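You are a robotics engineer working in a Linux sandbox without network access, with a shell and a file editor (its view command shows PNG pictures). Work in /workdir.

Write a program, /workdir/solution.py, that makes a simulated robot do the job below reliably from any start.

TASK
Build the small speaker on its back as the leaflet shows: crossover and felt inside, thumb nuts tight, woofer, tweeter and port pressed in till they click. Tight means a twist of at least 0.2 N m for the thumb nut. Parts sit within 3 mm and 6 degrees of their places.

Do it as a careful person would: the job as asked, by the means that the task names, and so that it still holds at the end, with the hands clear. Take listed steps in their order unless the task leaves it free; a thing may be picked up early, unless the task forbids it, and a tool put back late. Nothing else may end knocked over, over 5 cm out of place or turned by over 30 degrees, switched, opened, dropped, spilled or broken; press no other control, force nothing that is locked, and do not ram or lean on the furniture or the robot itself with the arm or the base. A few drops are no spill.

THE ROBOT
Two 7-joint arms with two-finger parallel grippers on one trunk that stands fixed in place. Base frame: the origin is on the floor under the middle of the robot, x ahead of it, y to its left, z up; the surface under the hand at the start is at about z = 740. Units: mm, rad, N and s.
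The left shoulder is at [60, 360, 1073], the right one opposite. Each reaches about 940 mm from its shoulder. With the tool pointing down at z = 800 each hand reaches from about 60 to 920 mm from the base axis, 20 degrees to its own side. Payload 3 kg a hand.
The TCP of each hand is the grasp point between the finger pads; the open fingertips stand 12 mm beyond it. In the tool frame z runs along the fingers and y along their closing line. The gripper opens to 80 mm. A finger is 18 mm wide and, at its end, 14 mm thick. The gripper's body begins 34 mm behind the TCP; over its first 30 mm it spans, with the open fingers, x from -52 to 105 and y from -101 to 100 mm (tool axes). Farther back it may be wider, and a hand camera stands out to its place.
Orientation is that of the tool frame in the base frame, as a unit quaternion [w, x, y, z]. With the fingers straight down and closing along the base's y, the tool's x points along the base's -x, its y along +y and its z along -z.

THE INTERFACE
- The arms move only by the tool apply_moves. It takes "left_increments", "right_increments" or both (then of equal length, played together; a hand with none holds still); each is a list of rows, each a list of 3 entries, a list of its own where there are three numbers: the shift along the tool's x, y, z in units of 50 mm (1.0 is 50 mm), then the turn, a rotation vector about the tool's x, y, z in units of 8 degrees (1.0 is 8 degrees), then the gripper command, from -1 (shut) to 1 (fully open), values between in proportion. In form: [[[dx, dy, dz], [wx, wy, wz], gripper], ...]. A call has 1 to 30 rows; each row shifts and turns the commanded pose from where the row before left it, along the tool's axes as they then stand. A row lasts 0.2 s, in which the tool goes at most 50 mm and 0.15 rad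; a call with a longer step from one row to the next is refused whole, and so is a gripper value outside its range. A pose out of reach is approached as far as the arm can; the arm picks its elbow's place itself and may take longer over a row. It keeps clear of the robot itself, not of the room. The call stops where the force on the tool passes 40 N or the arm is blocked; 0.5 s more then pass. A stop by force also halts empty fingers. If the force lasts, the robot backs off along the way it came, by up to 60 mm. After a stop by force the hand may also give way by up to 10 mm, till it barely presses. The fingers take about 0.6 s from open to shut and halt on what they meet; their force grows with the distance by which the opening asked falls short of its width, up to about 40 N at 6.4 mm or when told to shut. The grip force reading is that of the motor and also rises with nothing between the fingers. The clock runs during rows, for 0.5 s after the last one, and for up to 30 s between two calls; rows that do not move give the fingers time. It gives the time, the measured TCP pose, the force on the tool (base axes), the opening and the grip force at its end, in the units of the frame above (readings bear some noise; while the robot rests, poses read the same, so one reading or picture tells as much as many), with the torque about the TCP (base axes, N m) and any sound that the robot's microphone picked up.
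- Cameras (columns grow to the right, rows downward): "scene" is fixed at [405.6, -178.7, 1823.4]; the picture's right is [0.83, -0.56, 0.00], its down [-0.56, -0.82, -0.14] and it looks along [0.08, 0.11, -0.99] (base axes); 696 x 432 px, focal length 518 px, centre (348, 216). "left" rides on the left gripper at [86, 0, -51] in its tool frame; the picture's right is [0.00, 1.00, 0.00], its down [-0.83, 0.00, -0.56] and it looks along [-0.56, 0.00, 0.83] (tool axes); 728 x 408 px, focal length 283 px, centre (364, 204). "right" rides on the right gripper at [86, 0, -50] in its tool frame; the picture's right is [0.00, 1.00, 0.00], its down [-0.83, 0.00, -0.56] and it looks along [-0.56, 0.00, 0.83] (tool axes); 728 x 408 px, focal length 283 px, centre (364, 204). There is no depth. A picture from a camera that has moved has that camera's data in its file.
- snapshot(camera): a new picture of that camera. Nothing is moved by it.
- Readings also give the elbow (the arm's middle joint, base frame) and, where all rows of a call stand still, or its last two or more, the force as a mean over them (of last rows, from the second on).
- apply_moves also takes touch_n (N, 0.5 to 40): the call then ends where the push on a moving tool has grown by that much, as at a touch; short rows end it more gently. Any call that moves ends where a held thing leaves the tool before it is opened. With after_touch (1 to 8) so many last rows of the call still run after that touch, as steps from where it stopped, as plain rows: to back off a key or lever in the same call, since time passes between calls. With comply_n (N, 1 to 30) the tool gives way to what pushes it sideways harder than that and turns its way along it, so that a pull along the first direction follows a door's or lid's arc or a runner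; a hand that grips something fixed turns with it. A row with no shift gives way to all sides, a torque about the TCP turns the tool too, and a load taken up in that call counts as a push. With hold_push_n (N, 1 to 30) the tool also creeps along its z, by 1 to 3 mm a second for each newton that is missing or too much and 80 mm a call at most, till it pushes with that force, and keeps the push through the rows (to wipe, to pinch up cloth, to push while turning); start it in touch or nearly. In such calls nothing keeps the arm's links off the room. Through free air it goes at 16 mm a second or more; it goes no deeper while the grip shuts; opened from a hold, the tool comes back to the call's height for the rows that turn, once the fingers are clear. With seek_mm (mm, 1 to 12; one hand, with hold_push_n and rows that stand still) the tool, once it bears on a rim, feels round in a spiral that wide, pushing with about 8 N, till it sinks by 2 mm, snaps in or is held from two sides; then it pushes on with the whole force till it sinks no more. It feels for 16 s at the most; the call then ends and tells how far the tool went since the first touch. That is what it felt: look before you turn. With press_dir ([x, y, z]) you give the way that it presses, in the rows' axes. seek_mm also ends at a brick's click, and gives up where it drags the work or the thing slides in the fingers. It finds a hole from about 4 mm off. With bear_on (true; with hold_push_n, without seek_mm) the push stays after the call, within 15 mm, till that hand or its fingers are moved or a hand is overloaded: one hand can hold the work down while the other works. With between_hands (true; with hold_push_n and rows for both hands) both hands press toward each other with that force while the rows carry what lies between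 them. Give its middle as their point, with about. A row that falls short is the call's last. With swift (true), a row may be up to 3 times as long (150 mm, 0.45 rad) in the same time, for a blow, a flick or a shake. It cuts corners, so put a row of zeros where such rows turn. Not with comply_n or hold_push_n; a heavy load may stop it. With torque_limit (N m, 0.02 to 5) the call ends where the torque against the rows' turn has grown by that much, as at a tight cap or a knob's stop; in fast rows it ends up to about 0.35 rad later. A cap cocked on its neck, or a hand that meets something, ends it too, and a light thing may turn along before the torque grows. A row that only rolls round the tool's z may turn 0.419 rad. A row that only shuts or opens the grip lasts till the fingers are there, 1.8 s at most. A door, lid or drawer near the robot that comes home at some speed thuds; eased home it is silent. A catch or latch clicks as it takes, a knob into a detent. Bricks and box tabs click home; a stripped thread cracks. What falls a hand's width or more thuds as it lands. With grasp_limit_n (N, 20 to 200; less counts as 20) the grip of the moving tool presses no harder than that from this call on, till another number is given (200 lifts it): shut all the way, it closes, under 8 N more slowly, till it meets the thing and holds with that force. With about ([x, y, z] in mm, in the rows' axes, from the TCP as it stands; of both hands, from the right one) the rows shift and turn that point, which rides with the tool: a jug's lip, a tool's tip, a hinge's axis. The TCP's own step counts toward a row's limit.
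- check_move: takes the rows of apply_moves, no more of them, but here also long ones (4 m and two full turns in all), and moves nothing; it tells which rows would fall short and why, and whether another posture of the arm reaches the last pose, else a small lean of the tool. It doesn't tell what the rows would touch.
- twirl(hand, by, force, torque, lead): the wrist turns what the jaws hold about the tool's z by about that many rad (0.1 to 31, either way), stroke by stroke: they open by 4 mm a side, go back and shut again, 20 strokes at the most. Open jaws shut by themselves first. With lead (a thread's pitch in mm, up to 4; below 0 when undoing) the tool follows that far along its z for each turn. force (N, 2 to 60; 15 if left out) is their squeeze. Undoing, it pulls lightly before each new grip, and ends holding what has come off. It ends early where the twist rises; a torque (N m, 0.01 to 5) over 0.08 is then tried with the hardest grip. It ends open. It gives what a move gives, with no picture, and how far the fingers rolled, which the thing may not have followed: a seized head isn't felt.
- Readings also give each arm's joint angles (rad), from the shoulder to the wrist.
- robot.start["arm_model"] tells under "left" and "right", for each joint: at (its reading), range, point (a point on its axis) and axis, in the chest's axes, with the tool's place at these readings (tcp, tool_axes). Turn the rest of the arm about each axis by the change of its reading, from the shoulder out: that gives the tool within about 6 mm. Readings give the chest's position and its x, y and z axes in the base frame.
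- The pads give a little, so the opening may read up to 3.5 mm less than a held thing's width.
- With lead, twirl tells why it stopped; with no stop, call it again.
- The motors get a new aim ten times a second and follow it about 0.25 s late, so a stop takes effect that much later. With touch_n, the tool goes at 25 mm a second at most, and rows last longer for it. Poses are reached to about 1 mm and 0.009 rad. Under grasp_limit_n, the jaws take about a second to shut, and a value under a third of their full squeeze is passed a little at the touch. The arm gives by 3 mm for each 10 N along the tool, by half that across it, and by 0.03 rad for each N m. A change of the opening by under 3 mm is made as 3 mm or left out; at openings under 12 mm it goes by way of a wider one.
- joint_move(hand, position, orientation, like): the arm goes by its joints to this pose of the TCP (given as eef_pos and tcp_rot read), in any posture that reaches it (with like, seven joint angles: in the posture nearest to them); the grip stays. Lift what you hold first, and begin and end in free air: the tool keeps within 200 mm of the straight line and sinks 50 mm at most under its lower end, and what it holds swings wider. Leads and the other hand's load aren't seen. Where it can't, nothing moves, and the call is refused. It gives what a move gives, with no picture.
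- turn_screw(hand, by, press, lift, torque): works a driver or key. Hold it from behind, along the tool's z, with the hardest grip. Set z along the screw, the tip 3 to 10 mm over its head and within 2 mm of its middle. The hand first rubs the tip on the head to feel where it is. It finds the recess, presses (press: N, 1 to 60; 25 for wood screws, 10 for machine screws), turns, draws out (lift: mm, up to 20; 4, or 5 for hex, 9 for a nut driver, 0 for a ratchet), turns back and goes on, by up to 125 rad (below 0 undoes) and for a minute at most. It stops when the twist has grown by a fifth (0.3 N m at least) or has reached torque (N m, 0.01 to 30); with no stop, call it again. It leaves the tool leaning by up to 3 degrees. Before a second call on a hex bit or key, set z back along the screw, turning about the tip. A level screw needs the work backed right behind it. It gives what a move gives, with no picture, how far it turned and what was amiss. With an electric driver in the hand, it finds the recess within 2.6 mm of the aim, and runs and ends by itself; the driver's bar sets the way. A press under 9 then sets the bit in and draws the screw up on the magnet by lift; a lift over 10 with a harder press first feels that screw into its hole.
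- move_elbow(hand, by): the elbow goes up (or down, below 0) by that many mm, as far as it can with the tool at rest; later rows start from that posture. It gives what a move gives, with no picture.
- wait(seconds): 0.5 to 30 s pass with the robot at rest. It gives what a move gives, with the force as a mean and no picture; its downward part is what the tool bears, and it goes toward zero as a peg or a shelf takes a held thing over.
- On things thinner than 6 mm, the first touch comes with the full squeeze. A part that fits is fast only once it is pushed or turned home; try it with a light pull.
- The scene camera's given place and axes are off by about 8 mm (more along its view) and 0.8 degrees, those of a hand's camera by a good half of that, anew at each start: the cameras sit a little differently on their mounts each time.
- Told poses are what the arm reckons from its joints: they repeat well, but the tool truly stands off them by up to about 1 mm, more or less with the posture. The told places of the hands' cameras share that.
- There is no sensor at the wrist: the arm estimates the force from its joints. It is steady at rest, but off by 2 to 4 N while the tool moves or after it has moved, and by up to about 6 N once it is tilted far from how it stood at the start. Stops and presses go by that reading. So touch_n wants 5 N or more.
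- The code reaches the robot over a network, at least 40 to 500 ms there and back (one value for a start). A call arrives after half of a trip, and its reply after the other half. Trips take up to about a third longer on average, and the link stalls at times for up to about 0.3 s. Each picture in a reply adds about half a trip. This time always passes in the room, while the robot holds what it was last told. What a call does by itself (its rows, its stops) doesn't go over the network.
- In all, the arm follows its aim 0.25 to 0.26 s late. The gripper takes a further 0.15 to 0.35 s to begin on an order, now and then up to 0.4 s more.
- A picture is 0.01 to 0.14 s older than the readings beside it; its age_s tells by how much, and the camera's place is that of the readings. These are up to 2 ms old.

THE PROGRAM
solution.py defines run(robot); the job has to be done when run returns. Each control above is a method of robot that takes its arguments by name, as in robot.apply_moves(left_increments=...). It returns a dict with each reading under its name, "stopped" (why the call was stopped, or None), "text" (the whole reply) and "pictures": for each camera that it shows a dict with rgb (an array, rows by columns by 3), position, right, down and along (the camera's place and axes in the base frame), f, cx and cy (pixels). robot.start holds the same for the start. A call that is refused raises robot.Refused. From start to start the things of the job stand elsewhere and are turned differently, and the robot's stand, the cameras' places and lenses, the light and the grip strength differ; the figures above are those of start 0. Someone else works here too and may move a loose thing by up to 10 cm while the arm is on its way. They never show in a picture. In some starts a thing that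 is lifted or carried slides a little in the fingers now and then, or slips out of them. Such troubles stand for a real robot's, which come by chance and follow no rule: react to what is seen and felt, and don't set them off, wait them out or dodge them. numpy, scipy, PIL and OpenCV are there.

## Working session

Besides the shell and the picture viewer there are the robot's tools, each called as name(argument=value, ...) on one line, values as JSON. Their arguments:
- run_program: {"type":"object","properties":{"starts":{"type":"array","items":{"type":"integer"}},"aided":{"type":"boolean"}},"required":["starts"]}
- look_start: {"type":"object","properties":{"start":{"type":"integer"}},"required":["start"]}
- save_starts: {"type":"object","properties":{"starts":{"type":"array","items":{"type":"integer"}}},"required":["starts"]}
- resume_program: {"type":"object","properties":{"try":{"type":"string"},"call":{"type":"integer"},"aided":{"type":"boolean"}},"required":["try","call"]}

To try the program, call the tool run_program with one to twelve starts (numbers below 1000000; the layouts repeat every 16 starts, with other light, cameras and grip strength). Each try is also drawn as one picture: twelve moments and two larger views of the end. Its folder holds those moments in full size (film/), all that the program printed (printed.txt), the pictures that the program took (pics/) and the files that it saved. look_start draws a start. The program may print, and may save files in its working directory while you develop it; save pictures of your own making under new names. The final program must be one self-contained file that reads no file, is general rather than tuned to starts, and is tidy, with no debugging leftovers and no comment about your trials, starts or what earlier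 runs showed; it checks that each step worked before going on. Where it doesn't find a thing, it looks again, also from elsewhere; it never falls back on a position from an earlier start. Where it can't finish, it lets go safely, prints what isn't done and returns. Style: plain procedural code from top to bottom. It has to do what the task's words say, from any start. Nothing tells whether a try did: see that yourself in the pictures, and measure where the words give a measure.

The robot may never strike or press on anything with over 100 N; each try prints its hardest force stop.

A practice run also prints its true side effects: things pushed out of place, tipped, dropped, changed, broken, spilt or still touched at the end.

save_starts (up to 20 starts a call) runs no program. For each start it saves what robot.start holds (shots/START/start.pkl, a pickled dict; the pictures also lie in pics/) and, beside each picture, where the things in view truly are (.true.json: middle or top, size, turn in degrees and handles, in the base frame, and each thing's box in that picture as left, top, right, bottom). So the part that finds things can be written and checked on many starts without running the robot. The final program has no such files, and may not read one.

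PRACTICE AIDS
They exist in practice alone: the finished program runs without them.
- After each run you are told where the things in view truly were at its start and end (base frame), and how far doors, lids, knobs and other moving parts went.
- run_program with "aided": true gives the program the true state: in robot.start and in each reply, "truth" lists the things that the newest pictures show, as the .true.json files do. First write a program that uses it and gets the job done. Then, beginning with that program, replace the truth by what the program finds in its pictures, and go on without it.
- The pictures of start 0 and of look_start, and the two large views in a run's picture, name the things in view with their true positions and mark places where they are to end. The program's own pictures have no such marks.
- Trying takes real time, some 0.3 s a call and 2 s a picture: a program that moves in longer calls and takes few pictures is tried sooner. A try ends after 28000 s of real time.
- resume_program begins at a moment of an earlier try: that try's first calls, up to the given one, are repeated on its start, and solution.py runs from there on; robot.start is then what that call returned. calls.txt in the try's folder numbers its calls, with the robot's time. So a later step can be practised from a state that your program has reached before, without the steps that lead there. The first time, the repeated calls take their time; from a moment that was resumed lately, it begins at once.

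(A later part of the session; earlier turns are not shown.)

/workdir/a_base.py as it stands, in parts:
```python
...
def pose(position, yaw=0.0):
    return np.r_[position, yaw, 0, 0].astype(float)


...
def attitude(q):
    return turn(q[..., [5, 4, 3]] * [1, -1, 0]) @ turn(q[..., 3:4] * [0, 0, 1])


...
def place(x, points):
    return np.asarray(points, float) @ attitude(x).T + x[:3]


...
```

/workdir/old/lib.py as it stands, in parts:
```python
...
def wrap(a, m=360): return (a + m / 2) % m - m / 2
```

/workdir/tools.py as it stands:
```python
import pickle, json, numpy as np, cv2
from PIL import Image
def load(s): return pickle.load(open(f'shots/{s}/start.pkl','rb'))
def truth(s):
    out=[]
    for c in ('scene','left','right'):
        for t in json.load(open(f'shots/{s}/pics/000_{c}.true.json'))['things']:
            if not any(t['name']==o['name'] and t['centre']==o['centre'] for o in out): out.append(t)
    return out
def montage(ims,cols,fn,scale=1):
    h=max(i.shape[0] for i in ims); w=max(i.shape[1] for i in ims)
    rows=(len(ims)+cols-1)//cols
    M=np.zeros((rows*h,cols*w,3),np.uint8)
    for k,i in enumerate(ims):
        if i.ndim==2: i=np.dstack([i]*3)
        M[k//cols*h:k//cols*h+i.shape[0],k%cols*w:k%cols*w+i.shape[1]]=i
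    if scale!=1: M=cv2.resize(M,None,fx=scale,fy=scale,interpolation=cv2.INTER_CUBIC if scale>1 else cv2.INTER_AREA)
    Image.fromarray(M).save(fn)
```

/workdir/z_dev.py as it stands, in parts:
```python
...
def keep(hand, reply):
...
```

run_program(starts=[50,52,53,54,56,58,59,63,65,71], aided=true)

```text
start 50: the program ran to its end; ended at 1505 s after 740 calls; force stops 0; side effects: none; picture: runs/032_start50/film.png
truly, at the start (base frame, mm): speaker cabinet middle [648.0, -95.0, 789.0], turned -93.0 degrees; crossover board middle [455.0, -1.0, 754.0], turned -101.0 degrees; felt block middle [764.0, 30.0, 753.0], turned -78.0 degrees; baffle board middle [633.0, -276.0, 766.0], turned -89.0 degrees; woofer middle [524.0, 130.0, 759.0], turned 177.0 degrees; tweeter middle [725.0, 124.0, 752.0], turned -107.0 degrees; port tube middle [602.0, 100.0, 758.0], turned 158.0 degrees; thumb nut middle [663.0, 9.0, 747.0], turned -78.0 degrees; thumb nut middle [668.0, 89.0, 747.0], turned -166.0 degrees; thumb nut middle [786.0, -200.0, 747.0], turned -159.0 degrees; thumb nut middle [459.0, -103.0, 747.0], turned -42.0 degrees; short glass valve middle [641.0, 305.0, 788.0], turned -90.0 degrees; control knob middle [572.0, 281.0, 754.0], turned -90.0 degrees; lamp lens middle [572.0, 234.0, 754.0], turned -90.0 degrees; metal valve middle [703.0, 245.0, 779.0], turned -90.0 degrees; control knob middle [572.0, 328.0, 754.0], turned -90.0 degrees
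truly, at the end (base frame, mm): speaker cabinet middle [648.0, -93.0, 789.0], turned -95.0 degrees; baffle board middle [641.0, -92.0, 822.0], turned -95.0 degrees; woofer middle [597.0, -88.0, 816.0], turned 126.0 degrees; tweeter middle [699.0, -97.0, 823.0], turned -154.0 degrees; port tube middle [653.0, -93.0, 817.0], turned 114.0 degrees; thumb nut middle [555.0, -132.0, 834.0], turned -90.0 degrees; thumb nut middle [720.0, -147.0, 834.0], turned -135.0 degrees; thumb nut middle [728.0, -53.0, 834.0], turned -92.0 degrees; thumb nut middle [563.0, -39.0, 834.0], turned -8.0 degrees; baffle rest middle [612.0, -277.0, 751.0], turned -89.0 degrees; control knob middle [572.0, 375.0, 754.0], turned -90.0 degrees; control knob middle [572.0, 328.0, 754.0], turned -90.0 degrees; short glass valve middle [641.0, 305.0, 788.0], turned -90.0 degrees; control knob middle [572.0, 281.0, 754.0], turned -90.0 degrees; lamp lens middle [572.0, 234.0, 754.0], turned -90.0 degrees; short glass valve middle [703.0, 365.0, 788.0], turned -90.0 degrees
felt: the felt is not where it was
tweeter: the part did not go into its place
The speaker is built.

start 52: the program ran to its end; ended at 1493 s after 644 calls; force stops 0; side effects: none; picture: runs/032_start52/film.png
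truly, at the start (base frame, mm): speaker cabinet middle [643.0, -86.0, 789.0], turned -85.0 degrees; crossover board middle [795.0, -139.0, 754.0], turned -100.0 degrees; felt block middle [718.0, 126.0, 753.0], turned -162.0 degrees; baffle board middle [591.0, -308.0, 766.0], turned -85.0 degrees; woofer middle [435.0, 44.0, 759.0], turned -49.0 degrees; tweeter middle [625.0, 104.0, 752.0], turned -32.0 degrees; port tube middle [698.0, 49.0, 758.0], turned 72.0 degrees; thumb nut middle [542.0, -202.0, 747.0], turned -136.0 degrees; thumb nut middle [787.0, 12.0, 747.0], turned 137.0 degrees; thumb nut middle [459.0, -37.0, 747.0], turned 14.0 degrees; short glass valve middle [641.0, 305.0, 788.0], turned -90.0 degrees; short glass valve middle [703.0, 365.0, 788.0], turned -90.0 degrees; transformer module middle [703.0, 305.0, 775.0], turned -90.0 degrees; tall glass valve middle [765.0, 305.0, 802.0], turned -90.0 degrees; control knob middle [572.0, 328.0, 754.0], turned -90.0 degrees; metal valve middle [703.0, 245.0, 779.0], turned -90.0 degrees
truly, at the end (base frame, mm): speaker cabinet middle [643.0, -86.0, 789.0], turned -85.0 degrees; crossover board middle [683.0, -82.0, 770.0], turned -84.0 degrees; felt block middle [591.0, -90.0, 765.0], turned -84.0 degrees; baffle board middle [591.0, -308.0, 766.0], turned -85.0 degrees; woofer middle [435.0, 44.0, 759.0], turned -49.0 degrees; tweeter middle [625.0, 104.0, 752.0], turned -32.0 degrees; port tube middle [698.0, 49.0, 758.0], turned 72.0 degrees; thumb nut middle [542.0, -202.0, 747.0], turned -136.0 degrees; thumb nut middle [787.0, 12.0, 747.0], turned 137.0 degrees; thumb nut middle [409.0, -174.0, 747.0], turned -169.0 degrees; thumb nut middle [459.0, -37.0, 747.0], turned 14.0 degrees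; baffle rest middle [570.0, -310.0, 751.0], turned -85.0 degrees; control knob middle [572.0, 375.0, 754.0], turned -90.0 degrees; control knob middle [572.0, 328.0, 754.0], turned -90.0 degrees; short glass valve middle [641.0, 305.0, 788.0], turned -90.0 degrees; control knob middle [572.0, 281.0, 754.0], turned -90.0 degrees
felt: the felt is not in its place
felt: the felt could not be stood upright
felt: the felt could not be stood upright
felt: the felt could not be stood upright
felt: the felt could not be stood upright
Not done: felt, baffle, thumb nut 1, thumb nut 2, thumb nut 3, thumb nut 4, port, woofer, tweeter

start 53: the program ran to its end; ended at 1266 s after 750 calls; force stops 0; side effects: none; picture: runs/032_start53/film.png
truly, at the start (base frame, mm): speaker cabinet middle [679.0, -117.0, 789.0], turned -96.0 degrees; crossover board middle [488.0, 18.0, 754.0], turned -119.0 degrees; felt block middle [710.0, 99.0, 753.0], turned 174.0 degrees; baffle board middle [642.0, -293.0, 766.0], turned -91.0 degrees; woofer middle [597.0, 120.0, 759.0], turned -95.0 degrees; tweeter middle [810.0, 97.0, 752.0], turned 166.0 degrees; port tube middle [449.0, -155.0, 758.0], turned -29.0 degrees; thumb nut middle [562.0, -1.0, 747.0], turned 31.0 degrees; thumb nut middle [780.0, -2.0, 747.0], turned 85.0 degrees; thumb nut middle [378.0, -235.0, 747.0], turned 170.0 degrees; thumb nut middle [509.0, -177.0, 747.0], turned 131.0 degrees; lamp lens middle [572.0, 234.0, 754.0], turned -90.0 degrees; baffle rest middle [621.0, -293.0, 751.0], turned -91.0 degrees; short glass valve middle [641.0, 305.0, 788.0], turned -90.0 degrees; control knob middle [572.0, 281.0, 754.0], turned -90.0 degrees; metal valve middle [703.0, 245.0, 779.0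], turned -90.0 degrees
truly, at the end (base frame, mm): speaker cabinet middle [669.0, -119.0, 789.0], turned -104.0 degrees; baffle board middle [663.0, -117.0, 822.0], turned -104.0 degrees; woofer middle [620.0, -106.0, 816.0], turned -142.0 degrees; tweeter middle [719.0, -131.0, 823.0], turned 117.0 degrees; port tube middle [674.0, -119.0, 817.0], turned -72.0 degrees; thumb nut middle [732.0, -183.0, 834.0], turned 16.0 degrees; thumb nut middle [571.0, -143.0, 834.0], turned -168.0 degrees; thumb nut middle [755.0, -92.0, 834.0], turned -99.0 degrees; thumb nut middle [594.0, -52.0, 834.0], turned 172.0 degrees; baffle rest middle [620.0, -293.0, 751.0], turned -91.0 degrees; control knob middle [572.0, 375.0, 754.0], turned -90.0 degrees; control knob middle [572.0, 328.0, 754.0], turned -90.0 degrees; short glass valve middle [641.0, 305.0, 788.0], turned -90.0 degrees; control knob middle [572.0, 281.0, 754.0], turned -90.0 degrees; lamp lens middle [572.0, 234.0, 754.0], turned -90.0 degrees; short glass valve middle [703.0, 365.0, 788.0], turned -90.0 degrees
crossover: a move of the right hand ended early: stopped in row 7 (right hand): the held thing left the tool; the commanded pose is now the measured one
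thumb nut 3: the nut sits badly in the fingers
thumb nut 3: the right hand did not get through: stopped in row 7 (right hand): the held thing left the tool; the commanded pose is now the measured one
The speaker is built.

start 54: the program ran to its end; ended at 1367 s after 766 calls; force stops 0; side effects: none; picture: runs/032_start54/film.png
truly, at the start (base frame, mm): speaker cabinet middle [790.0, -118.0, 789.0], turned 86.0 degrees; crossover board middle [528.0, -49.0, 754.0], turned 139.0 degrees; felt block middle [834.0, 54.0, 753.0], turned -97.0 degrees; baffle board middle [805.0, -268.0, 766.0], turned -88.0 degrees; woofer middle [744.0, 23.0, 759.0], turned -22.0 degrees; tweeter middle [700.0, 151.0, 752.0], turned -58.0 degrees; port tube middle [619.0, 144.0, 758.0], turned -52.0 degrees; thumb nut middle [580.0, -245.0, 747.0], turned -152.0 degrees; thumb nut middle [774.0, 138.0, 747.0], turned -167.0 degrees; thumb nut middle [801.0, -409.0, 747.0], turned 164.0 degrees; thumb nut middle [619.0, -4.0, 747.0], turned 92.0 degrees; lamp lens middle [672.0, 234.0, 754.0], turned -90.0 degrees; control knob middle [672.0, 281.0, 754.0], turned -90.0 degrees; short glass valve middle [741.0, 305.0, 788.0], turned -90.0 degrees; control knob middle [672.0, 328.0, 754.0], turned -90.0 degrees; control knob middle [672.0, 375.0, 754.0], turned -90.0 degrees
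truly, at the end (base frame, mm): speaker cabinet middle [681.0, -122.0, 789.0], turned 79.0 degrees; baffle board middle [687.0, -122.0, 822.0], turned 79.0 degrees; woofer middle [730.0, -130.0, 816.0], turned -72.0 degrees; tweeter middle [630.0, -112.0, 823.0], turned -73.0 degrees; port tube middle [675.0, -120.0, 817.0], turned -102.0 degrees; thumb nut middle [760.0, -184.0, 834.0], turned -112.0 degrees; thumb nut middle [777.0, -92.0, 834.0], turned -136.0 degrees; thumb nut middle [614.0, -62.0, 834.0], turned -129.0 degrees; thumb nut middle [597.0, -154.0, 834.0], turned 174.0 degrees; baffle rest middle [784.0, -269.0, 751.0], turned -88.0 degrees; control knob middle [672.0, 375.0, 754.0], turned -90.0 degrees; control knob middle [672.0, 328.0, 754.0], turned -90.0 degrees; control knob middle [672.0, 281.0, 754.0], turned -90.0 degrees; lamp lens middle [672.0, 234.0, 754.0], turned -90.0 degrees; short glass valve middle [741.0, 305.0, 788.0], turned -90.0 degrees
crossover: the nut is not where it was
thumb nut 4: the left hand did not get down: None
thumb nut 4: the nut sits badly in the fingers
The speaker is built.

start 56: the program ran to its end; ended at 1046 s after 641 calls; force stops 0; side effects: none; picture: runs/032_start56/film.png
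truly, at the start (base frame, mm): speaker cabinet middle [700.0, -159.0, 789.0], turned -93.0 degrees; crossover board middle [655.0, 103.0, 754.0], turned -5.0 degrees; felt block middle [783.0, 0.0, 753.0], turned -155.0 degrees; baffle board middle [750.0, -360.0, 766.0], turned -115.0 degrees; woofer middle [481.0, -56.0, 759.0], turned -161.0 degrees; tweeter middle [561.0, 32.0, 752.0], turned -66.0 degrees; port tube middle [772.0, 95.0, 758.0], turned 122.0 degrees; thumb nut middle [544.0, -174.0, 747.0], turned 71.0 degrees; thumb nut middle [674.0, 7.0, 747.0], turned -90.0 degrees; thumb nut middle [572.0, -402.0, 747.0], turned 43.0 degrees; thumb nut middle [587.0, -258.0, 747.0], turned -76.0 degrees; short glass valve middle [691.0, 255.0, 788.0], turned -90.0 degrees; metal valve middle [753.0, 195.0, 779.0], turned -90.0 degrees; transformer module middle [753.0, 255.0, 775.0], turned -90.0 degrees; tall glass valve middle [815.0, 255.0, 802.0], turned -90.0 degrees; lamp lens middle [622.0, 184.0, 754.0], turned -90.0 degrees
truly, at the end (base frame, mm): speaker cabinet middle [704.0, -152.0, 789.0], turned -104.0 degrees; baffle board middle [698.0, -150.0, 822.0], turned -104.0 degrees; woofer middle [655.0, -139.0, 816.0], turned 150.0 degrees; tweeter middle [754.0, -164.0, 823.0], turned -119.0 degrees; port tube middle [710.0, -153.0, 817.0], turned 79.0 degrees; thumb nut middle [606.0, -176.0, 834.0], turned 84.0 degrees; thumb nut middle [629.0, -85.0, 834.0], turned 37.0 degrees; thumb nut middle [767.0, -216.0, 834.0], turned 106.0 degrees; thumb nut middle [790.0, -125.0, 834.0], turned -52.0 degrees; baffle rest middle [731.0, -351.0, 751.0], turned -115.0 degrees; control knob middle [622.0, 325.0, 754.0], turned -90.0 degrees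; control knob middle [622.0, 278.0, 754.0], turned -90.0 degrees; control knob middle [622.0, 231.0, 754.0], turned -90.0 degrees; short glass valve middle [691.0, 255.0, 788.0], turned -90.0 degrees; lamp lens middle [622.0, 184.0, 754.0], turned -90.0 degrees; short glass valve middle [753.0, 315.0, 788.0], turned -90.0 degrees
The speaker is built.

start 58: the program ran to its end; ended at 1236 s after 738 calls; force stops 0; side effects: none; picture: runs/032_start58/film.png
truly, at the start (base frame, mm): speaker cabinet middle [625.0, -106.0, 789.0], turned -92.0 degrees; crossover board middle [585.0, 150.0, 754.0], turned 95.0 degrees; felt block middle [698.0, 158.0, 753.0], turned -79.0 degrees; baffle board middle [665.0, -315.0, 766.0], turned -79.0 degrees; woofer middle [670.0, 41.0, 759.0], turned 155.0 degrees; tweeter middle [761.0, 78.0, 752.0], turned 81.0 degrees; port tube middle [468.0, 69.0, 758.0], turned 83.0 degrees; thumb nut middle [471.0, -20.0, 747.0], turned 2.0 degrees; thumb nut middle [761.0, 1.0, 747.0], turned 86.0 degrees; thumb nut middle [532.0, -206.0, 747.0], turned -21.0 degrees; thumb nut middle [446.0, -291.0, 747.0], turned -73.0 degrees; lamp lens middle [572.0, 234.0, 754.0], turned -90.0 degrees; control knob middle [572.0, 281.0, 754.0], turned -90.0 degrees; short glass valve middle [641.0, 305.0, 788.0], turned -90.0 degrees; metal valve middle [703.0, 245.0, 779.0], turned -90.0 degrees; control knob middle [572.0, 328.0, 754.0], turned -90.0 degrees
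truly, at the end (base frame, mm): speaker cabinet middle [625.0, -106.0, 789.0], turned -94.0 degrees; baffle board middle [618.0, -106.0, 822.0], turned -94.0 degrees; woofer middle [574.0, -103.0, 816.0], turned -154.0 degrees; tweeter middle [676.0, -110.0, 823.0], turned 42.0 degrees; port tube middle [630.0, -107.0, 817.0], turned 33.0 degrees; thumb nut middle [539.0, -53.0, 834.0], turned 136.0 degrees; thumb nut middle [705.0, -65.0, 834.0], turned 177.0 degrees; thumb nut middle [533.0, -146.0, 834.0], turned -50.0 degrees; thumb nut middle [698.0, -158.0, 834.0], turned -15.0 degrees; baffle rest middle [643.0, -319.0, 751.0], turned -79.0 degrees; control knob middle [572.0, 375.0, 754.0], turned -90.0 degrees; control knob middle [572.0, 328.0, 754.0], turned -90.0 degrees; short glass valve middle [641.0, 305.0, 788.0], turned -90.0 degrees; control knob middle [572.0, 281.0, 754.0], turned -90.0 degrees; lamp lens middle [572.0, 234.0, 754.0], turned -90.0 degrees; short glass valve middle [703.0, 365.0, 788.0], turned -90.0 degrees
felt: the felt clings to the fingers
thumb nut 3: the nut is not where it was
The speaker is built.

start 59: the program ran to its end; ended at 1230 s after 656 calls; force stops 0; side effects: none; picture: runs/032_start59/film.png
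truly, at the start (base frame, mm): speaker cabinet middle [678.0, -108.0, 789.0], turned -81.0 degrees; crossover board middle [403.0, -85.0, 754.0], turned 166.0 degrees; felt block middle [770.0, 89.0, 753.0], turned -96.0 degrees; baffle board middle [705.0, -292.0, 766.0], turned -87.0 degrees; woofer middle [672.0, 62.0, 759.0], turned 23.0 degrees; tweeter middle [584.0, 88.0, 752.0], turned -22.0 degrees; port tube middle [485.0, -97.0, 758.0], turned -165.0 degrees; thumb nut middle [693.0, 138.0, 747.0], turned -69.0 degrees; thumb nut middle [523.0, 72.0, 747.0], turned -106.0 degrees; thumb nut middle [481.0, -41.0, 747.0], turned -146.0 degrees; thumb nut middle [554.0, -289.0, 747.0], turned -41.0 degrees; lamp lens middle [572.0, 234.0, 754.0], turned -90.0 degrees; short glass valve middle [641.0, 305.0, 788.0], turned -90.0 degrees; baffle rest middle [683.0, -293.0, 751.0], turned -87.0 degrees; control knob middle [572.0, 281.0, 754.0], turned -90.0 degrees; metal valve middle [703.0, 245.0, 779.0], turned -90.0 degrees
truly, at the end (base frame, mm): speaker cabinet middle [678.0, -109.0, 789.0], turned -85.0 degrees; baffle board middle [671.0, -109.0, 822.0], turned -85.0 degrees; woofer middle [627.0, -113.0, 816.0], turned -7.0 degrees; tweeter middle [729.0, -104.0, 823.0], turned -52.0 degrees; port tube middle [683.0, -108.0, 817.0], turned 170.0 degrees; thumb nut middle [593.0, -163.0, 834.0], turned -129.0 degrees; thumb nut middle [585.0, -70.0, 834.0], turned -89.0 degrees; thumb nut middle [750.0, -55.0, 834.0], turned 174.0 degrees; thumb nut middle [759.0, -149.0, 834.0], turned 12.0 degrees; baffle rest middle [681.0, -293.0, 751.0], turned -87.0 degrees; control knob middle [572.0, 375.0, 754.0], turned -90.0 degrees; control knob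 middle [572.0, 328.0, 754.0], turned -90.0 degrees; short glass valve middle [641.0, 305.0, 788.0], turned -90.0 degrees; control knob middle [572.0, 281.0, 754.0], turned -90.0 degrees; lamp lens middle [572.0, 234.0, 754.0], turned -90.0 degrees; short glass valve middle [703.0, 365.0, 788.0], turned -90.0 degrees
baffle: the baffle sits badly in the fingers
The speaker is built.

start 63: the program ran to its end; ended at 998 s after 631 calls; force stops 0; side effects: none; picture: runs/032_start63/film.png
truly, at the start (base frame, mm): speaker cabinet middle [740.0, -143.0, 789.0], turned -98.0 degrees; crossover board middle [533.0, -210.0, 754.0], turned -124.0 degrees; felt block middle [825.0, -5.0, 753.0], turned -81.0 degrees; baffle board middle [693.0, -318.0, 766.0], turned -87.0 degrees; woofer middle [501.0, 19.0, 759.0], turned 66.0 degrees; tweeter middle [741.0, -10.0, 752.0], turned 73.0 degrees; port tube middle [781.0, 99.0, 758.0], turned -73.0 degrees; thumb nut middle [550.0, -102.0, 747.0], turned 89.0 degrees; thumb nut middle [656.0, 66.0, 747.0], turned 50.0 degrees; thumb nut middle [518.0, -343.0, 747.0], turned 22.0 degrees; thumb nut middle [693.0, -444.0, 747.0], turned 131.0 degrees; short glass valve middle [691.0, 255.0, 788.0], turned -90.0 degrees; short glass valve middle [753.0, 315.0, 788.0], turned -90.0 degrees; baffle rest middle [672.0, -319.0, 751.0], turned -87.0 degrees; transformer module middle [753.0, 255.0, 775.0], turned -90.0 degrees; tall glass valve middle [815.0, 255.0, 802.0], turned -90.0 degrees
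truly, at the end (base frame, mm): speaker cabinet middle [714.0, -168.0, 789.0], turned -103.0 degrees; baffle board middle [708.0, -167.0, 822.0], turned -103.0 degrees; woofer middle [665.0, -157.0, 816.0], turned 13.0 degrees; tweeter middle [764.0, -180.0, 823.0], turned 120.0 degrees; port tube middle [719.0, -169.0, 817.0], turned -107.0 degrees; thumb nut middle [617.0, -195.0, 834.0], turned 150.0 degrees; thumb nut middle [778.0, -231.0, 834.0], turned 87.0 degrees; thumb nut middle [637.0, -103.0, 834.0], turned 88.0 degrees; thumb nut middle [799.0, -139.0, 834.0], turned -140.0 degrees; baffle rest middle [672.0, -319.0, 751.0], turned -87.0 degrees; control knob middle [622.0, 231.0, 754.0], turned -90.0 degrees; short glass valve middle [691.0, 255.0, 788.0], turned -90.0 degrees; lamp lens middle [622.0, 184.0, 754.0], turned -90.0 degrees; short glass valve middle [753.0, 315.0, 788.0], turned -90.0 degrees; transformer module middle [753.0, 255.0, 775.0], turned -90.0 degrees
crossover: the crossover is not where it was
The speaker is built.

start 65: the program ran to its end; ended at 1315 s after 769 calls; force stops 0; side effects: none; picture: runs/032_start65/film.png
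truly, at the start (base frame, mm): speaker cabinet middle [725.0, -220.0, 789.0], turned -91.0 degrees; crossover board middle [500.0, -131.0, 754.0], turned -111.0 degrees; felt block middle [848.0, -83.0, 753.0], turned -93.0 degrees; baffle board middle [773.0, -375.0, 766.0], turned -87.0 degrees; woofer middle [741.0, -36.0, 759.0], turned 60.0 degrees; tweeter middle [744.0, 56.0, 752.0], turned 80.0 degrees; port tube middle [592.0, 65.0, 758.0], turned 73.0 degrees; thumb nut middle [881.0, 53.0, 747.0], turned 37.0 degrees; thumb nut middle [577.0, -182.0, 747.0], turned -57.0 degrees; thumb nut middle [830.0, -485.0, 747.0], turned -113.0 degrees; thumb nut middle [536.0, -281.0, 747.0], turned -15.0 degrees; lamp lens middle [672.0, 134.0, 754.0], turned -90.0 degrees; control knob middle [672.0, 181.0, 754.0], turned -90.0 degrees; control knob middle [672.0, 228.0, 754.0], turned -90.0 degrees; short glass valve middle [741.0, 205.0, 788.0], turned -90.0 degrees; control knob middle [672.0, 275.0, 754.0], turned -90.0 degrees
truly, at the end (base frame, mm): speaker cabinet middle [726.0, -223.0, 789.0], turned -107.0 degrees; baffle board middle [720.0, -221.0, 822.0], turned -107.0 degrees; woofer middle [678.0, -208.0, 816.0], turned 17.0 degrees; tweeter middle [775.0, -238.0, 823.0], turned -44.0 degrees; port tube middle [731.0, -225.0, 817.0], turned 16.0 degrees; thumb nut middle [627.0, -242.0, 834.0], turned 88.0 degrees; thumb nut middle [655.0, -152.0, 834.0], turned -13.0 degrees; thumb nut middle [813.0, -200.0, 834.0], turned 23.0 degrees; thumb nut middle [786.0, -290.0, 834.0], turned 29.0 degrees; baffle rest middle [752.0, -376.0, 751.0], turned -87.0 degrees; control knob middle [672.0, 275.0, 754.0], turned -90.0 degrees; control knob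 middle [672.0, 228.0, 754.0], turned -90.0 degrees; control knob middle [672.0, 181.0, 754.0], turned -90.0 degrees; short glass valve middle [741.0, 205.0, 788.0], turned -90.0 degrees; preamp chassis middle [750.0, 505.0, 792.0], turned -90.0 degrees
crossover: the crossover slid in the fingers
crossover: the crossover slid in the fingers
felt: the right hand did not get down: None
The speaker is built.

start 71: the program ran to its end; ended at 1930 s after 1041 calls; force stops 0; side effects: none; picture: runs/032_start71/film.png
truly, at the start (base frame, mm): speaker cabinet middle [673.0, -61.0, 789.0], turned -82.0 degrees; crossover board middle [437.0, -50.0, 754.0], turned 80.0 degrees; felt block middle [918.0, 185.0, 753.0], turned 72.0 degrees; baffle board middle [596.0, -235.0, 766.0], turned -89.0 degrees; woofer middle [725.0, 80.0, 759.0], turned 51.0 degrees; tweeter middle [519.0, -6.0, 752.0], turned -109.0 degrees; port tube middle [440.0, 116.0, 758.0], turned 91.0 degrees; thumb nut middle [459.0, 68.0, 747.0], turned 108.0 degrees; thumb nut middle [601.0, 105.0, 747.0], turned -140.0 degrees; thumb nut middle [754.0, -308.0, 747.0], turned -116.0 degrees; thumb nut middle [678.0, -415.0, 747.0], turned -22.0 degrees; baffle rest middle [574.0, -236.0, 751.0], turned -89.0 degrees; short glass valve middle [641.0, 305.0, 788.0], turned -90.0 degrees; lamp lens middle [572.0, 234.0, 754.0], turned -90.0 degrees; control knob middle [572.0, 281.0, 754.0], turned -90.0 degrees; control knob middle [572.0, 328.0, 754.0], turned -90.0 degrees
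truly, at the end (base frame, mm): speaker cabinet middle [667.0, -56.0, 789.0], turned -91.0 degrees; baffle board middle [662.0, -56.0, 822.0], turned -91.0 degrees; woofer middle [618.0, -56.0, 816.0], turned 115.0 degrees; tweeter middle [720.0, -57.0, 823.0], turned -80.0 degrees; port tube middle [674.0, -56.0, 817.0], turned 35.0 degrees; thumb nut middle [578.0, -102.0, 834.0], turned 80.0 degrees; thumb nut middle [579.0, -8.0, 834.0], turned -98.0 degrees; thumb nut middle [745.0, -10.0, 834.0], turned -51.0 degrees; thumb nut middle [744.0, -104.0, 834.0], turned 38.0 degrees; baffle rest middle [574.0, -236.0, 751.0], turned -89.0 degrees; control knob middle [572.0, 375.0, 754.0], turned -90.0 degrees; control knob middle [572.0, 328.0, 754.0], turned -90.0 degrees; short glass valve middle [641.0, 305.0, 788.0], turned -90.0 degrees; control knob middle [572.0, 281.0, 754.0], turned -90.0 degrees; lamp lens middle [572.0, 234.0, 754.0], turned -90.0 degrees; short glass valve middle [703.0, 365.0, 788.0], turned -90.0 degrees
crossover: the crossover is not where it was
crossover: the crossover slid in the fingers
baffle: the baffle sits badly in the fingers
port: a move of the right hand ended early: stopped in row 5 (right hand): the held thing left the tool; the commanded pose is now the measured one
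tweeter: the right hand did not get through: stopped in row 3 (right hand): the held thing left the tool; the commanded pose is now the measured one
tweeter: a move of the right hand ended early: stopped in row 4 (right hand): the held thing left the tool; the commanded pose is now the measured one
tweeter: the part did not go into its place
tweeter: the part did not go into its place
The speaker is built.
```

```bash
cd /workdir; cat tmp/L.sh; tmp/L.sh runs/032_start52 'STEP|TROUBLE|EXAMINE|CONFIRM|felt up|find|raw|stock felt|fallen|pic' 200 | head -80; cat tmp/v.py
```

```text
#!/bin/bash
# tmp/L.sh run [pattern]
grep -E "${2:-STEP|TROUBLE|MOVED|SLID|leant|thud|left the|ELBOW|CONFIRM}" $1/log.txt | sed -e 's/; the commanded pose.*//' -e "s/'hardest press[^']*', //" -e "s/'stops so far[^']*'//" | cut -c1-${3:-200}
   6.0    pic 0 left [ 400.  130. 1040.    0.    0.    0.]
   8.3    pic 1 left [ 720.  130. 1040.    0.    0.    0.]
  15.4    pic 2 right [ 470. -330. 1040.    0.  -20.    0.]
  18.6    pic 3 right [ 450.  -60. 1040.    0.  -20.    0.]
  20.8    pic 4 right [ 720.  -60. 1040.    0.    0.    0.]
  23.1    pic 5 right [ 720. -320. 1040.    0.    0.    0.]
  23.1 stock felt [718. 127. 740.  18.   0.   0.] 0.79 [0. 1. 0. 0.] tilt 0
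  42.9    pic 6 right [611.1 -86.6 960.    6.   -0.   -0. ]
  42.9 find cabinet [635.9 -86.8 740.  275.7] from guess [-0.1 -2.8  0.  -0.3] score 0.95 match 0.61 err [-1.1 -0.2  0.   0.7] tilt 0
  42.9 STEP crossover
  58.2    pic 7 right [ 794.1 -136.5  797.1   23.1   -5.     7. ]
  58.2 find crossover [ 792.7 -139.9  740.    80.4] from guess [-0.3 -2.9  0.   2.4] score 0.91 match 0.89 err [-2.3 -0.9  0.   0.4] tilt 0
  63.1 picked crossover right [ 793.1 -140.5  766.5   25.6   -5.3    6.8] err [ 0.3 -0.5  1.5  0.   0.5 -0.2] width 23.8 [1.4, -0.7, 0.8]
  92.7    pic 8 right [520.1  94.6 796.7   5.4   0.    0. ]
  92.7 find crossover [522.   97.3 740.   92.6] from guess [ 2.   2.3  0.  -2.8] score 1.02 match 0.78 err [-3.  -0.7  0.  -0.4] tilt 0
  97.4 picked crossover right [522.   97.3 770.    2.6  -0.   -0. ] err [-0.3  0.2 -0.1  0.2 -0.   0.6] width 23.5 [-0.4, -1.6, -1.0]
  97.4    pic 9 right [521.7  97.5 769.8   2.6  -0.   -0. ]
 104.4    pic 10 right [680.6 -82.6 879.4   8.1  -0.   -0. ]
 104.4 find cabinet [635.4 -87.5 740.  276.8] from guess [-0.5 -0.7  0.   1.1] score 0.29 match 0.46 err [-1.6 -1.   0.   1.8] tilt 0
 122.5    pic 11 right [610.6 -90.5 960.    6.8  -0.   -0. ]
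 122.5 find cabinet [635.6 -86.6 740.  275.7] from guess [ 0.2  0.9  0.  -1.1] score 0.78 match 0.60 err [-1.4 -0.1  0.   0.7] tilt 0
 122.5 find crossover [680.4 -80.8 756.  276.4] from guess [-1.   1.3  0.   0.6] score 1.02 match 0.89 err [-2.6  1.2  0.   0.4] tilt 0
 122.5 CONFIRM crossover [-1.   1.3  0.   0.6  0.   0. ] [-1.6 -0.1  0.  -0.3] tilt 0
 122.5 STEP felt
 137.9    pic 12 left [720.  127.9 788.6 -71.7  -1.4   5.8]
 137.9 find felt [718.2 125.7 740.   17.4] from guess [ 0.2 -1.3  0.  -0.6] score 0.74 match 0.92 err [ 0.2 -0.3  0.  -0.6] tilt 0
 142.7 picked felt left [718.3 125.2 759.3 -72.2  -1.3   5.8] err [-0.6 -0.1 -0.1  0.3 -0.1  0. ] width 55.4 [-0.3, 1.0, 2.8]
 172.7    pic 13 right [520.2  95.2 797.4 -42.6   0.    0. ]
 172.7 find felt [520.3  96.  740.   47.7] from guess [0.3 1.  0.  0.3] score 0.64 match 0.49 err [-1.7  1.   0.   0.7] tilt 0
 177.6 picked felt right [520.3  96.  768.  -42.3  -0.   -0. ] err [-0.2 -0.  -0.9 -0.2  0.1  0.1] width 55.0 [0.6, -0.3, -0.4]
 177.6    pic 14 right [520.1  96.2 767.5 -42.3  -0.   -0. ]
 185.0    pic 15 right [589.3 -92.1 879.    5.7  -0.   -0. ]
 185.0 find cabinet [635.1 -87.7 740.  275.6] from guess [-0.5 -1.1  0.  -0.1] score 0.35 match 0.77 err [-1.9 -1.2  0.   0.6] tilt 0
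 192.4    pic 16 right [588.5 -92.3 802.7   5.6  -0.   -0. ]
 192.4 felt up 0.32 down 0.38
 197.0    pic 17 right [610.2 -90.2 960.    5.6  -0.   -0. ]
 197.0 find cabinet [635.6 -85.4 740.  275.7] from guess [0.5 2.3 0.  0.1] score 0.71 match 0.71 err [-1.4  1.1  0.   0.7] tilt 0
 197.0 find felt [588.7 -90.2 752.  275.8] from guess [-3.2 -0.4  0.   0.1] score 1.10 match 1.00 err [-2.3  0.8  0.  -0.2] tilt 0
 197.0 CONFIRM felt [-3.2 -0.4  0.   0.1  0.   0. ] [ 0.8  1.2  0.  -0.3] tilt 0
 197.0 TROUBLE felt the felt is not in its place
 204.9    pic 18 left [ 400.  130. 1040.    0.    0.    0.]
 207.2    pic 19 left [ 720.  130. 1040.    0.    0.    0.]
 213.3    pic 20 right [ 470. -330. 1040.    0.  -20.    0.]
 216.7    pic 21 right [ 450.  -60. 1040.    0.  -20.    0.]
 218.8    pic 22 right [ 720.  -60. 1040.    0.    0.    0.]
 220.9    pic 23 right [ 720. -320. 1040.    0.    0.    0.]
 220.9 stock felt [652. 118. 740. 150.   0.   0.] 0.09 [ 61. 209. -12.  54.] tilt 0
 237.4    pic 24 left [ 330.  150. 1040.    0.    0.    0.]
 240.6    pic 25 left [ 620.   90. 1040.  -90.    0.    0.]
 249.6    pic 26 right [ 420. -200. 1040.    0.  -28.    0.]
 253.4    pic 27 right [ 560. -240. 1040.   90.    0.    0.]
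 255.5    pic 28 right [ 760. -200. 1040.   80.    0.    0.]
 262.3    pic 29 right [ 700. -330. 1040.  -90.    0.    0.]
 262.3 stock felt [649. 121. 740.  84.   0.   0.] 0.09 [ 58. 212. -12. -12.] tilt 0
 262.3 fallen felt [592. -89. 771.  96.   0.   0.] 0.62 [ 1.  2. 19.  0.] tilt 0
 286.5    pic 30 right [610.7 -87.9 960.    5.7  -0.   -0. ]
 286.5 find cabinet [635.6 -85.8 740.  276. ] from guess [ 0.  -0.4  0.   0.3] score 0.72 match 0.67 err [-1.4  0.7  0.   1. ] tilt 0
 290.4    pic 31 right [555.2 -73.4 905.  -23.    0.    0. ]
 294.7    pic 32 right [ 556.4 -107.2  905.    27.     0.     0. ]
 298.4    pic 33 right [ 583. -128.  905.   77.    0.    0.]
 298.4   raw felt [591.4 -89.5 747.2  95.3   4.2   0.4]
 298.4 EXAMINE felt [591.4 -89.5 747.2  95.3   4.2   0.4] [-0.6  1.4 -4.8 -0.7] tilt 0
 319.4    pic 34 right [610.8 -88.5 960.    6.   -0.   -0. ]
 319.4 find cabinet [635.5 -85.4 740.  275.6] from guess [-0.1  0.5  0.  -0.4] score 0.66 match 0.68 err [-1.5  1.1  0.   0.6] tilt 0
 322.9    pic 35 right [554.6 -73.9 905.  -23.    0.    0. ]
 326.6    pic 36 right [ 555.7 -107.7  905.    27.     0.     0. ]
 330.3    pic 37 right [ 582.4 -128.5  905.    77.     0.     0. ]
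 330.3   raw felt [592.3 -89.9 747.4  95.    5.    0.2]
 330.3 EXAMINE felt [592.3 -89.9 747.4  95.    5.    0.2] [-0.9  1.1 -4.7 -1. ] tilt 0
 350.9    pic 38 right [610.7 -87.8 960.    5.6  -0.   -0. ]
 350.9 find cabinet [635.6 -85.6 740.  275.8] from guess [ 0.1 -0.2  0.   0.2] score 0.56 match 0.66 err [-1.4  1.   0.   0.8] tilt 0
 354.2    pic 39 right [555.5 -74.2 905.  -23.1   0.    0. ]
 357.4    pic 40 right [ 556.6 -108.   905.    26.9    0.     0. ]
 361.0    pic 41 right [ 583.2 -128.8  905.    76.9    0.     0. ]
 361.0   raw felt [592.9 -88.3 746.9  97.4 -10.1   1.3]
 361.0 EXAMINE felt [592.9 -88.3 746.9  97.4 -10.1   1.3] [ 4.2  2.4 -5.3  1.4] tilt 0
 385.1    pic 42 right [610.7 -88.1 960.    5.8  -0.   -0. ]
 385.1 find cabinet [635.5 -85.5 740.  275.6] from guess [-0.1  0.   0.  -0.1] score 0.59 match 0.72 err [-1.5  1.   0.   0.6] tilt 0
 388.5    pic 43 right [556.1 -72.7 905.  -23.    0.    0. ]
 391.5    pic 44 right [ 557.3 -106.5  905.    27.     0.     0. ]
exec(open('lib.py').read())
import sys
def view_at(run,t):
    K=use_run(run); i=[j for j,k in enumerate(K) if abs(k['clock']-t)<.15]
    i=i[-1]; k=K[i]; f=pics_of(run)[i]; return add_tints(k['hand'],as_view(k['hand'],load_pic(f),k['gap'])),k
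def truths(k,*names): return [(NAME[t['name']],tpose(t)) for t in k['truth'] or [] if NAME.get(t['name']) in names]
def sheet(ims,n=2,path='tmp/a.png'):
    ims=list(ims)+[np.zeros_like(ims[0])]*(-len(ims)%n)
    Image.fromarray(np.vstack([np.hstack(ims[i:i+n]) for i in range(0,len(ims),n)])).save(path)
```

```bash
cd /workdir && cat lib.py; grep -h -E 'CONFIRM felt|felt up' runs/028*/log.txt runs/032*/log.txt runs/027*/log.txt | cut -c1-150; cat > tmp/felt_rel.py <<'EOF'
exec(open('tmp/v.py').read())
import glob
for run in sorted(glob.glob('runs/02[78]*')+glob.glob('runs/032*')):
    try: K=pickle.load(open(run+'/keep.pkl','rb'))['keep']
    except Exception as e: continue
    out=[]
    for k in K:
        T=k['truth'] or []
        f=[t for t in T if t['name']=='felt block']; c=[t for t in T if t['name']=='speaker cabinet']
        if f and c:
            x=pose([*c[0]['centre'][:2],740],c[0]['yaw']); x[:3]=place(x,(0,-6,0))
            rel=(np.array(f[0]['centre'])-x[:3])@attitude(x)
            if abs(rel[0])<30 and abs(rel[1])<80 and f[0]['centre'][2]<780:
                s='%s z%s t%s y%d'%(rel[:2],f[0]['centre'][2],f[0]['tilt'],wrap(f[0]['yaw']-c[0]['yaw'],180))
                if s not in out: out.append(s)
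    print(run,out[:5])
EOF
python tmp/felt_rel.py
```

```text
import os; os.environ['OMP_NUM_THREADS']='1'
import glob
for f in ('a_base','b_see','c_plan','d_work','z_dev'):
    if os.path.exists(f'/workdir/{f}.py'): exec(compile(open(f'/workdir/{f}.py').read(),f,'exec'))
from tools import montage
from PIL import Image
np.set_printoptions(precision=2, suppress=True, linewidth=170)
NAME={'speaker cabinet':'cabinet','crossover board':'crossover','felt block':'felt','baffle board':'baffle','woofer':'woofer','tweeter':'tweeter','port tube':'port','thumb nut':'nut'}
def tpose(t):
    x=pose([*t['centre'][:2],t['foot_top_z'][0]],t['yaw'])
    if t['name']=='speaker cabinet': x[:3]=place(x,np.array([0,-6.,0]))
    return x
def get(s):
    run=glob.glob(f'runs/00[789]_start{s}')[0]
    K=pickle.load(open(run+'/keep.pkl','rb'));TT=K[-1]['truth'];K=[k for k in K[:-1] if k['hand']!='scene']
    for h in ('left','right'): MOUNT[h]=np.load(f'tmp/cal{s}{h}.npy')
    for k in K: k['cam']=as_view(k['hand'],k['pic'],80)
    for h in ('left','right'): learn_tone(h,[k['cam'] for k in K if k['hand']==h and k['name']=='survey'])
    for k in K: add_tints(k['hand'],k['cam'])
    return K,[(NAME[t['name']],tpose(t)) for t in TT if t['name'] in NAME],TT
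COL=dict(yellow=(255,220,0),red=(255,0,0),green=(0,255,0),grey=(60,90,255),white=(255,255,255),brown=(150,80,30))
def paint(c): return np.clip(sum(c[k][...,None]*np.array(v) for k,v in COL.items()),0,255).astype(np.uint8)
def note(*a): pass
def off_truth(*a): return None
import json
def load_pic(path):
    p=json.load(open(path.replace('.png','.json'))); p['rgb']=np.array(Image.open(path).convert('RGB')); return p
def use_run(run):
    D=pickle.load(open(run+'/keep.pkl','rb')); MOUNT.update(D['mount']); TONE.update(D['tone']); return D['keep']
def pics_of(run): return sorted([f for f in glob.glob(run+'/pics/*.png') if not os.path.basename(f).startswith('000')],key=lambda f:int(os.path.basename(f).split('_')[0]))
def overlay(view,items,scale=1):
    im=cv2.resize(np.clip(view['image'],0,255).astype(np.uint8),None,fx=scale,fy=scale,interpolation=cv2.INTER_CUBIC)
    for name,x in items:
        for u in project(view,place(x,outline(name,x,view)[0])): cv2.circle(im,tuple(((u+.5)*scale).astype(int)),1,(255,0,255),-1)
    return im
 184.4 CONFIRM felt None [ -18.    12.3 -182.     0.3] tilt 1
 140.9 CONFIRM felt [ 1.8 -0.5  0.   0.1  0.   0. ] [ 0.2  0.3  0.  -0.7] tilt 0
 258.8 CONFIRM felt [-1.1  0.9  0.   0.2  0.   0. ] [ 0.5 -0.1  0.  -0.5] tilt 0
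 416.8 CONFIRM felt [-0.3 -0.2  0.  -0.2  0.   0. ] [-0.9 -0.1  0.   0.1] tilt 0
 304.2 CONFIRM felt [-0.2 -0.1  0.  -0.4  0.   0. ] [-0.4  0.1  0.  -0.1] tilt 0
 167.3 CONFIRM felt [ 2.9 -0.4  0.  -0.9  0.   0. ] [1.5 0.6 0.  0. ] tilt 0
 238.6 CONFIRM felt [ 3.8 -0.3  0.   0.2  0.   0. ] [ 0.9  0.4  0.  -0. ] tilt 0
 277.4 CONFIRM felt [3.4 0.4 0.  1.  0.  0. ] [-0.5 -0.5  0.  -1.2] tilt 0
 271.3 felt up 0.19 down 0.44
 278.1 CONFIRM felt [-0.1  0.1  0.   0.1  0.   0. ] [-0.3  0.2  0.   0.3] tilt 0
 192.4 felt up 0.32 down 0.38
 197.0 CONFIRM felt [-3.2 -0.4  0.   0.1  0.   0. ] [ 0.8  1.2  0.  -0.3] tilt 0
 207.6 felt up 0.26 down 0.47
 213.0 CONFIRM felt [ 0.1  0.6  0.  -0.2  0.   0. ] [0.8 0.7 0.  0.8] tilt 0
 279.7 felt up 0.14 down 0.81
 286.2 CONFIRM felt [-1.8  1.1  0.  -0.1  0.   0. ] [ 1.7 -0.3  0.   0.2] tilt 0
 171.8 felt up 0.37 down 0.54
 178.1 CONFIRM felt [-0.1 -0.1  0.   0.2  0.   0. ] [-1.1 -0.1  0.  -0.2] tilt 0
 154.0 felt up 0.49 down 0.45
 171.8 felt up 0.40 down 0.42
 178.7 CONFIRM felt [-1.1 -0.4  0.   0.1  0.   0. ] [ 0.5  0.   0.  -0.5] tilt 0
 256.2 felt up 0.31 down 0.47
 261.2 CONFIRM felt [-0.2  0.5  0.   0.   0.   0. ] [-0.9  0.9  0.   0.4] tilt 0
 418.7 felt up 0.33 down 0.49
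 423.5 CONFIRM felt [-0.7 -0.1  0.   0.   0.   0. ] [-1.3  1.5  0.  -0. ] tilt 0
 370.2 felt up 0.48 down 0.60
 375.5 CONFIRM felt [0.3 0.4 0.  0.6 0.  0. ] [-0.4  0.1  0.   0. ] tilt 0
runs/027_start11 []
runs/027_start14 []
runs/027_start4 []
runs/028_start48 ['[-17.78 -38.7 ] z773.0 t180 y14', '[ -4.85 -42.92] z773.0 t170 y5', '[  0.13 -44.01] z765.0 t180 y2', '[  1. -44.] z765.0 t180 y3', '[  1. -43.] z765.0 t180 y3']
runs/028_start49 ['[ -0. -44.] z765.0 t0 y0', '[  0.87 -43.99] z765.0 t0 y1', '[ -0. -45.] z765.0 t0 y0', '[  1. -44.] z765.0 t0 y0', '[  0.87 -43.99] z765.0 t0 y0']
runs/028_start51 ['[  0.46 -42.76] z765.0 t0 y0', '[  1.42 -42.49] z765.0 t0 y1', '[  0.46 -42.76] z765.0 t0 y1', '[  0.06 -42.08] z765.0 t0 y0', '[  0.79 -42.38] z765.0 t0 y0']
runs/028_start55 ['[  0.24 -43.65] z765.0 t0 y0']
runs/028_start57 ['[  0.29 -43.04] z765.0 t0 y0', '[ -0. -43.] z765.0 t0 y0', '[ -0.13 -44.01] z765.0 t0 y0', '[ -1. -44.] z765.0 t0 y-1', '[ -0. -43.] z765.0 t0 y-1']
runs/028_start60 ['[  1. -44.] z765.0 t0 y-1', '[ -1.14 -43.03] z765.0 t0 y-1', '[  0.68 -42.01] z765.0 t0 y-1', '[ -0.16 -42.01] z765.0 t0 y-1', '[ -0.14 -43.01] z765.0 t0 y-1']
runs/028_start61 ['[  0.02 -43.37] z765.0 t0 y0', '[ -0.25 -42.51] z765.0 t0 y1', '[  0.88 -43.36] z765.0 t0 y1', '[  0.74 -42.37] z765.0 t0 y1', '[ -0.25 -42.51] z765.0 t0 y0']
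runs/028_start62 ['[ -1. -43.] z765.0 t0 y1', '[ -1. -43.] z765.0 t0 y0', '[ -2. -46.] z765.0 t0 y2', '[ -1. -42.] z765.0 t0 y-1', '[ -0.29 -43.16] z765.0 t0 y-1']
runs/032_start50 ['[  0.57 -43.04] z765.0 t0 y0', '[  0.57 -43.04] z765.0 t0 y1', '[  0.43 -43.09] z765.0 t0 y0', '[ -0.38 -44.09] z765.0 t0 y0', '[ -0.43 -43.09] z765.0 t0 y0']
runs/032_start52 ['[  0.45 -46.24] z765.0 t0 y1', '[  0.54 -45.24] z765.0 t0 y1', '[ -0.46 -45.15] z765.0 t0 y1', '[ -0.55 -46.15] z765.0 t0 y1']
runs/032_start53 ['[ -0.45 -46.24] z765.0 t0 y-1', '[ -0.45 -46.24] z765.0 t0 y0', '[ -0.54 -45.24] z765.0 t0 y0', '[ -1.53 -45.33] z765.0 t0 y0', '[ -0.64 -45.35] z765.0 t0 y1']
runs/032_start54 ['[  1.28 -43.08] z765.0 t0 y0', '[  0.43 -43.09] z765.0 t0 y-1', '[ -0.5  -44.16] z765.0 t0 y-1', '[  0.43 -43.09] z765.0 t0 y0', '[  1.37 -44.07] z765.0 t0 y0']
runs/032_start56 ['[ -0.43 -43.09] z765.0 t0 y0', '[  0.62 -44.04] z765.0 t0 y0', '[ -0.38 -44.09] z765.0 t0 y0', '[  0.57 -43.04] z765.0 t0 y0', '[ -0.57 -43.16] z765.0 t0 y0']
runs/032_start58 ['[  0.75 -44.  ] z765.0 t0 y0', '[ -0.25 -44.04] z765.0 t0 y0', '[ -1.25 -44.07] z765.0 t0 y-1', '[ -0.25 -44.04] z765.0 t0 y-1', '[ -0.22 -45.04] z765.0 t0 y-1']
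runs/032_start59 ['[  0.08 -44.64] z765.0 t0 y1', '[  1.07 -44.79] z765.0 t0 y1', '[  0.08 -44.64] z765.0 t0 y0', '[  1.07 -44.79] z765.0 t0 y0', '[  0.82 -45.62] z765.0 t0 y0']
runs/032_start63 ['[  0.03 -44.49] z765.0 t0 y0', '[ -1.1  -43.64] z765.0 t0 y0', '[ -0.96 -44.63] z765.0 t0 y0', '[ -1.22 -43.8 ] z765.0 t0 y0', '[ -0.47 -44.01] z765.0 t0 y1']
runs/032_start65 ['[ -0.13 -44.01] z765.0 t0 y0', '[  0.87 -43.99] z765.0 t0 y0', '[  0.75 -44.  ] z765.0 t0 y0', '[  0.75 -44.  ] z765.0 t0 y1', '[ -0.25 -44.04] z765.0 t0 y1']
runs/032_start71 ['[ -0.6 -42.5] z765.0 t0 y0', '[ -0.88 -43.36] z765.0 t0 y1', '[  0.25 -42.51] z765.0 t0 y1', '[ -0.02 -43.37] z765.0 t0 y1', '[ -0.89 -42.25] z765.0 t0 y1']
```

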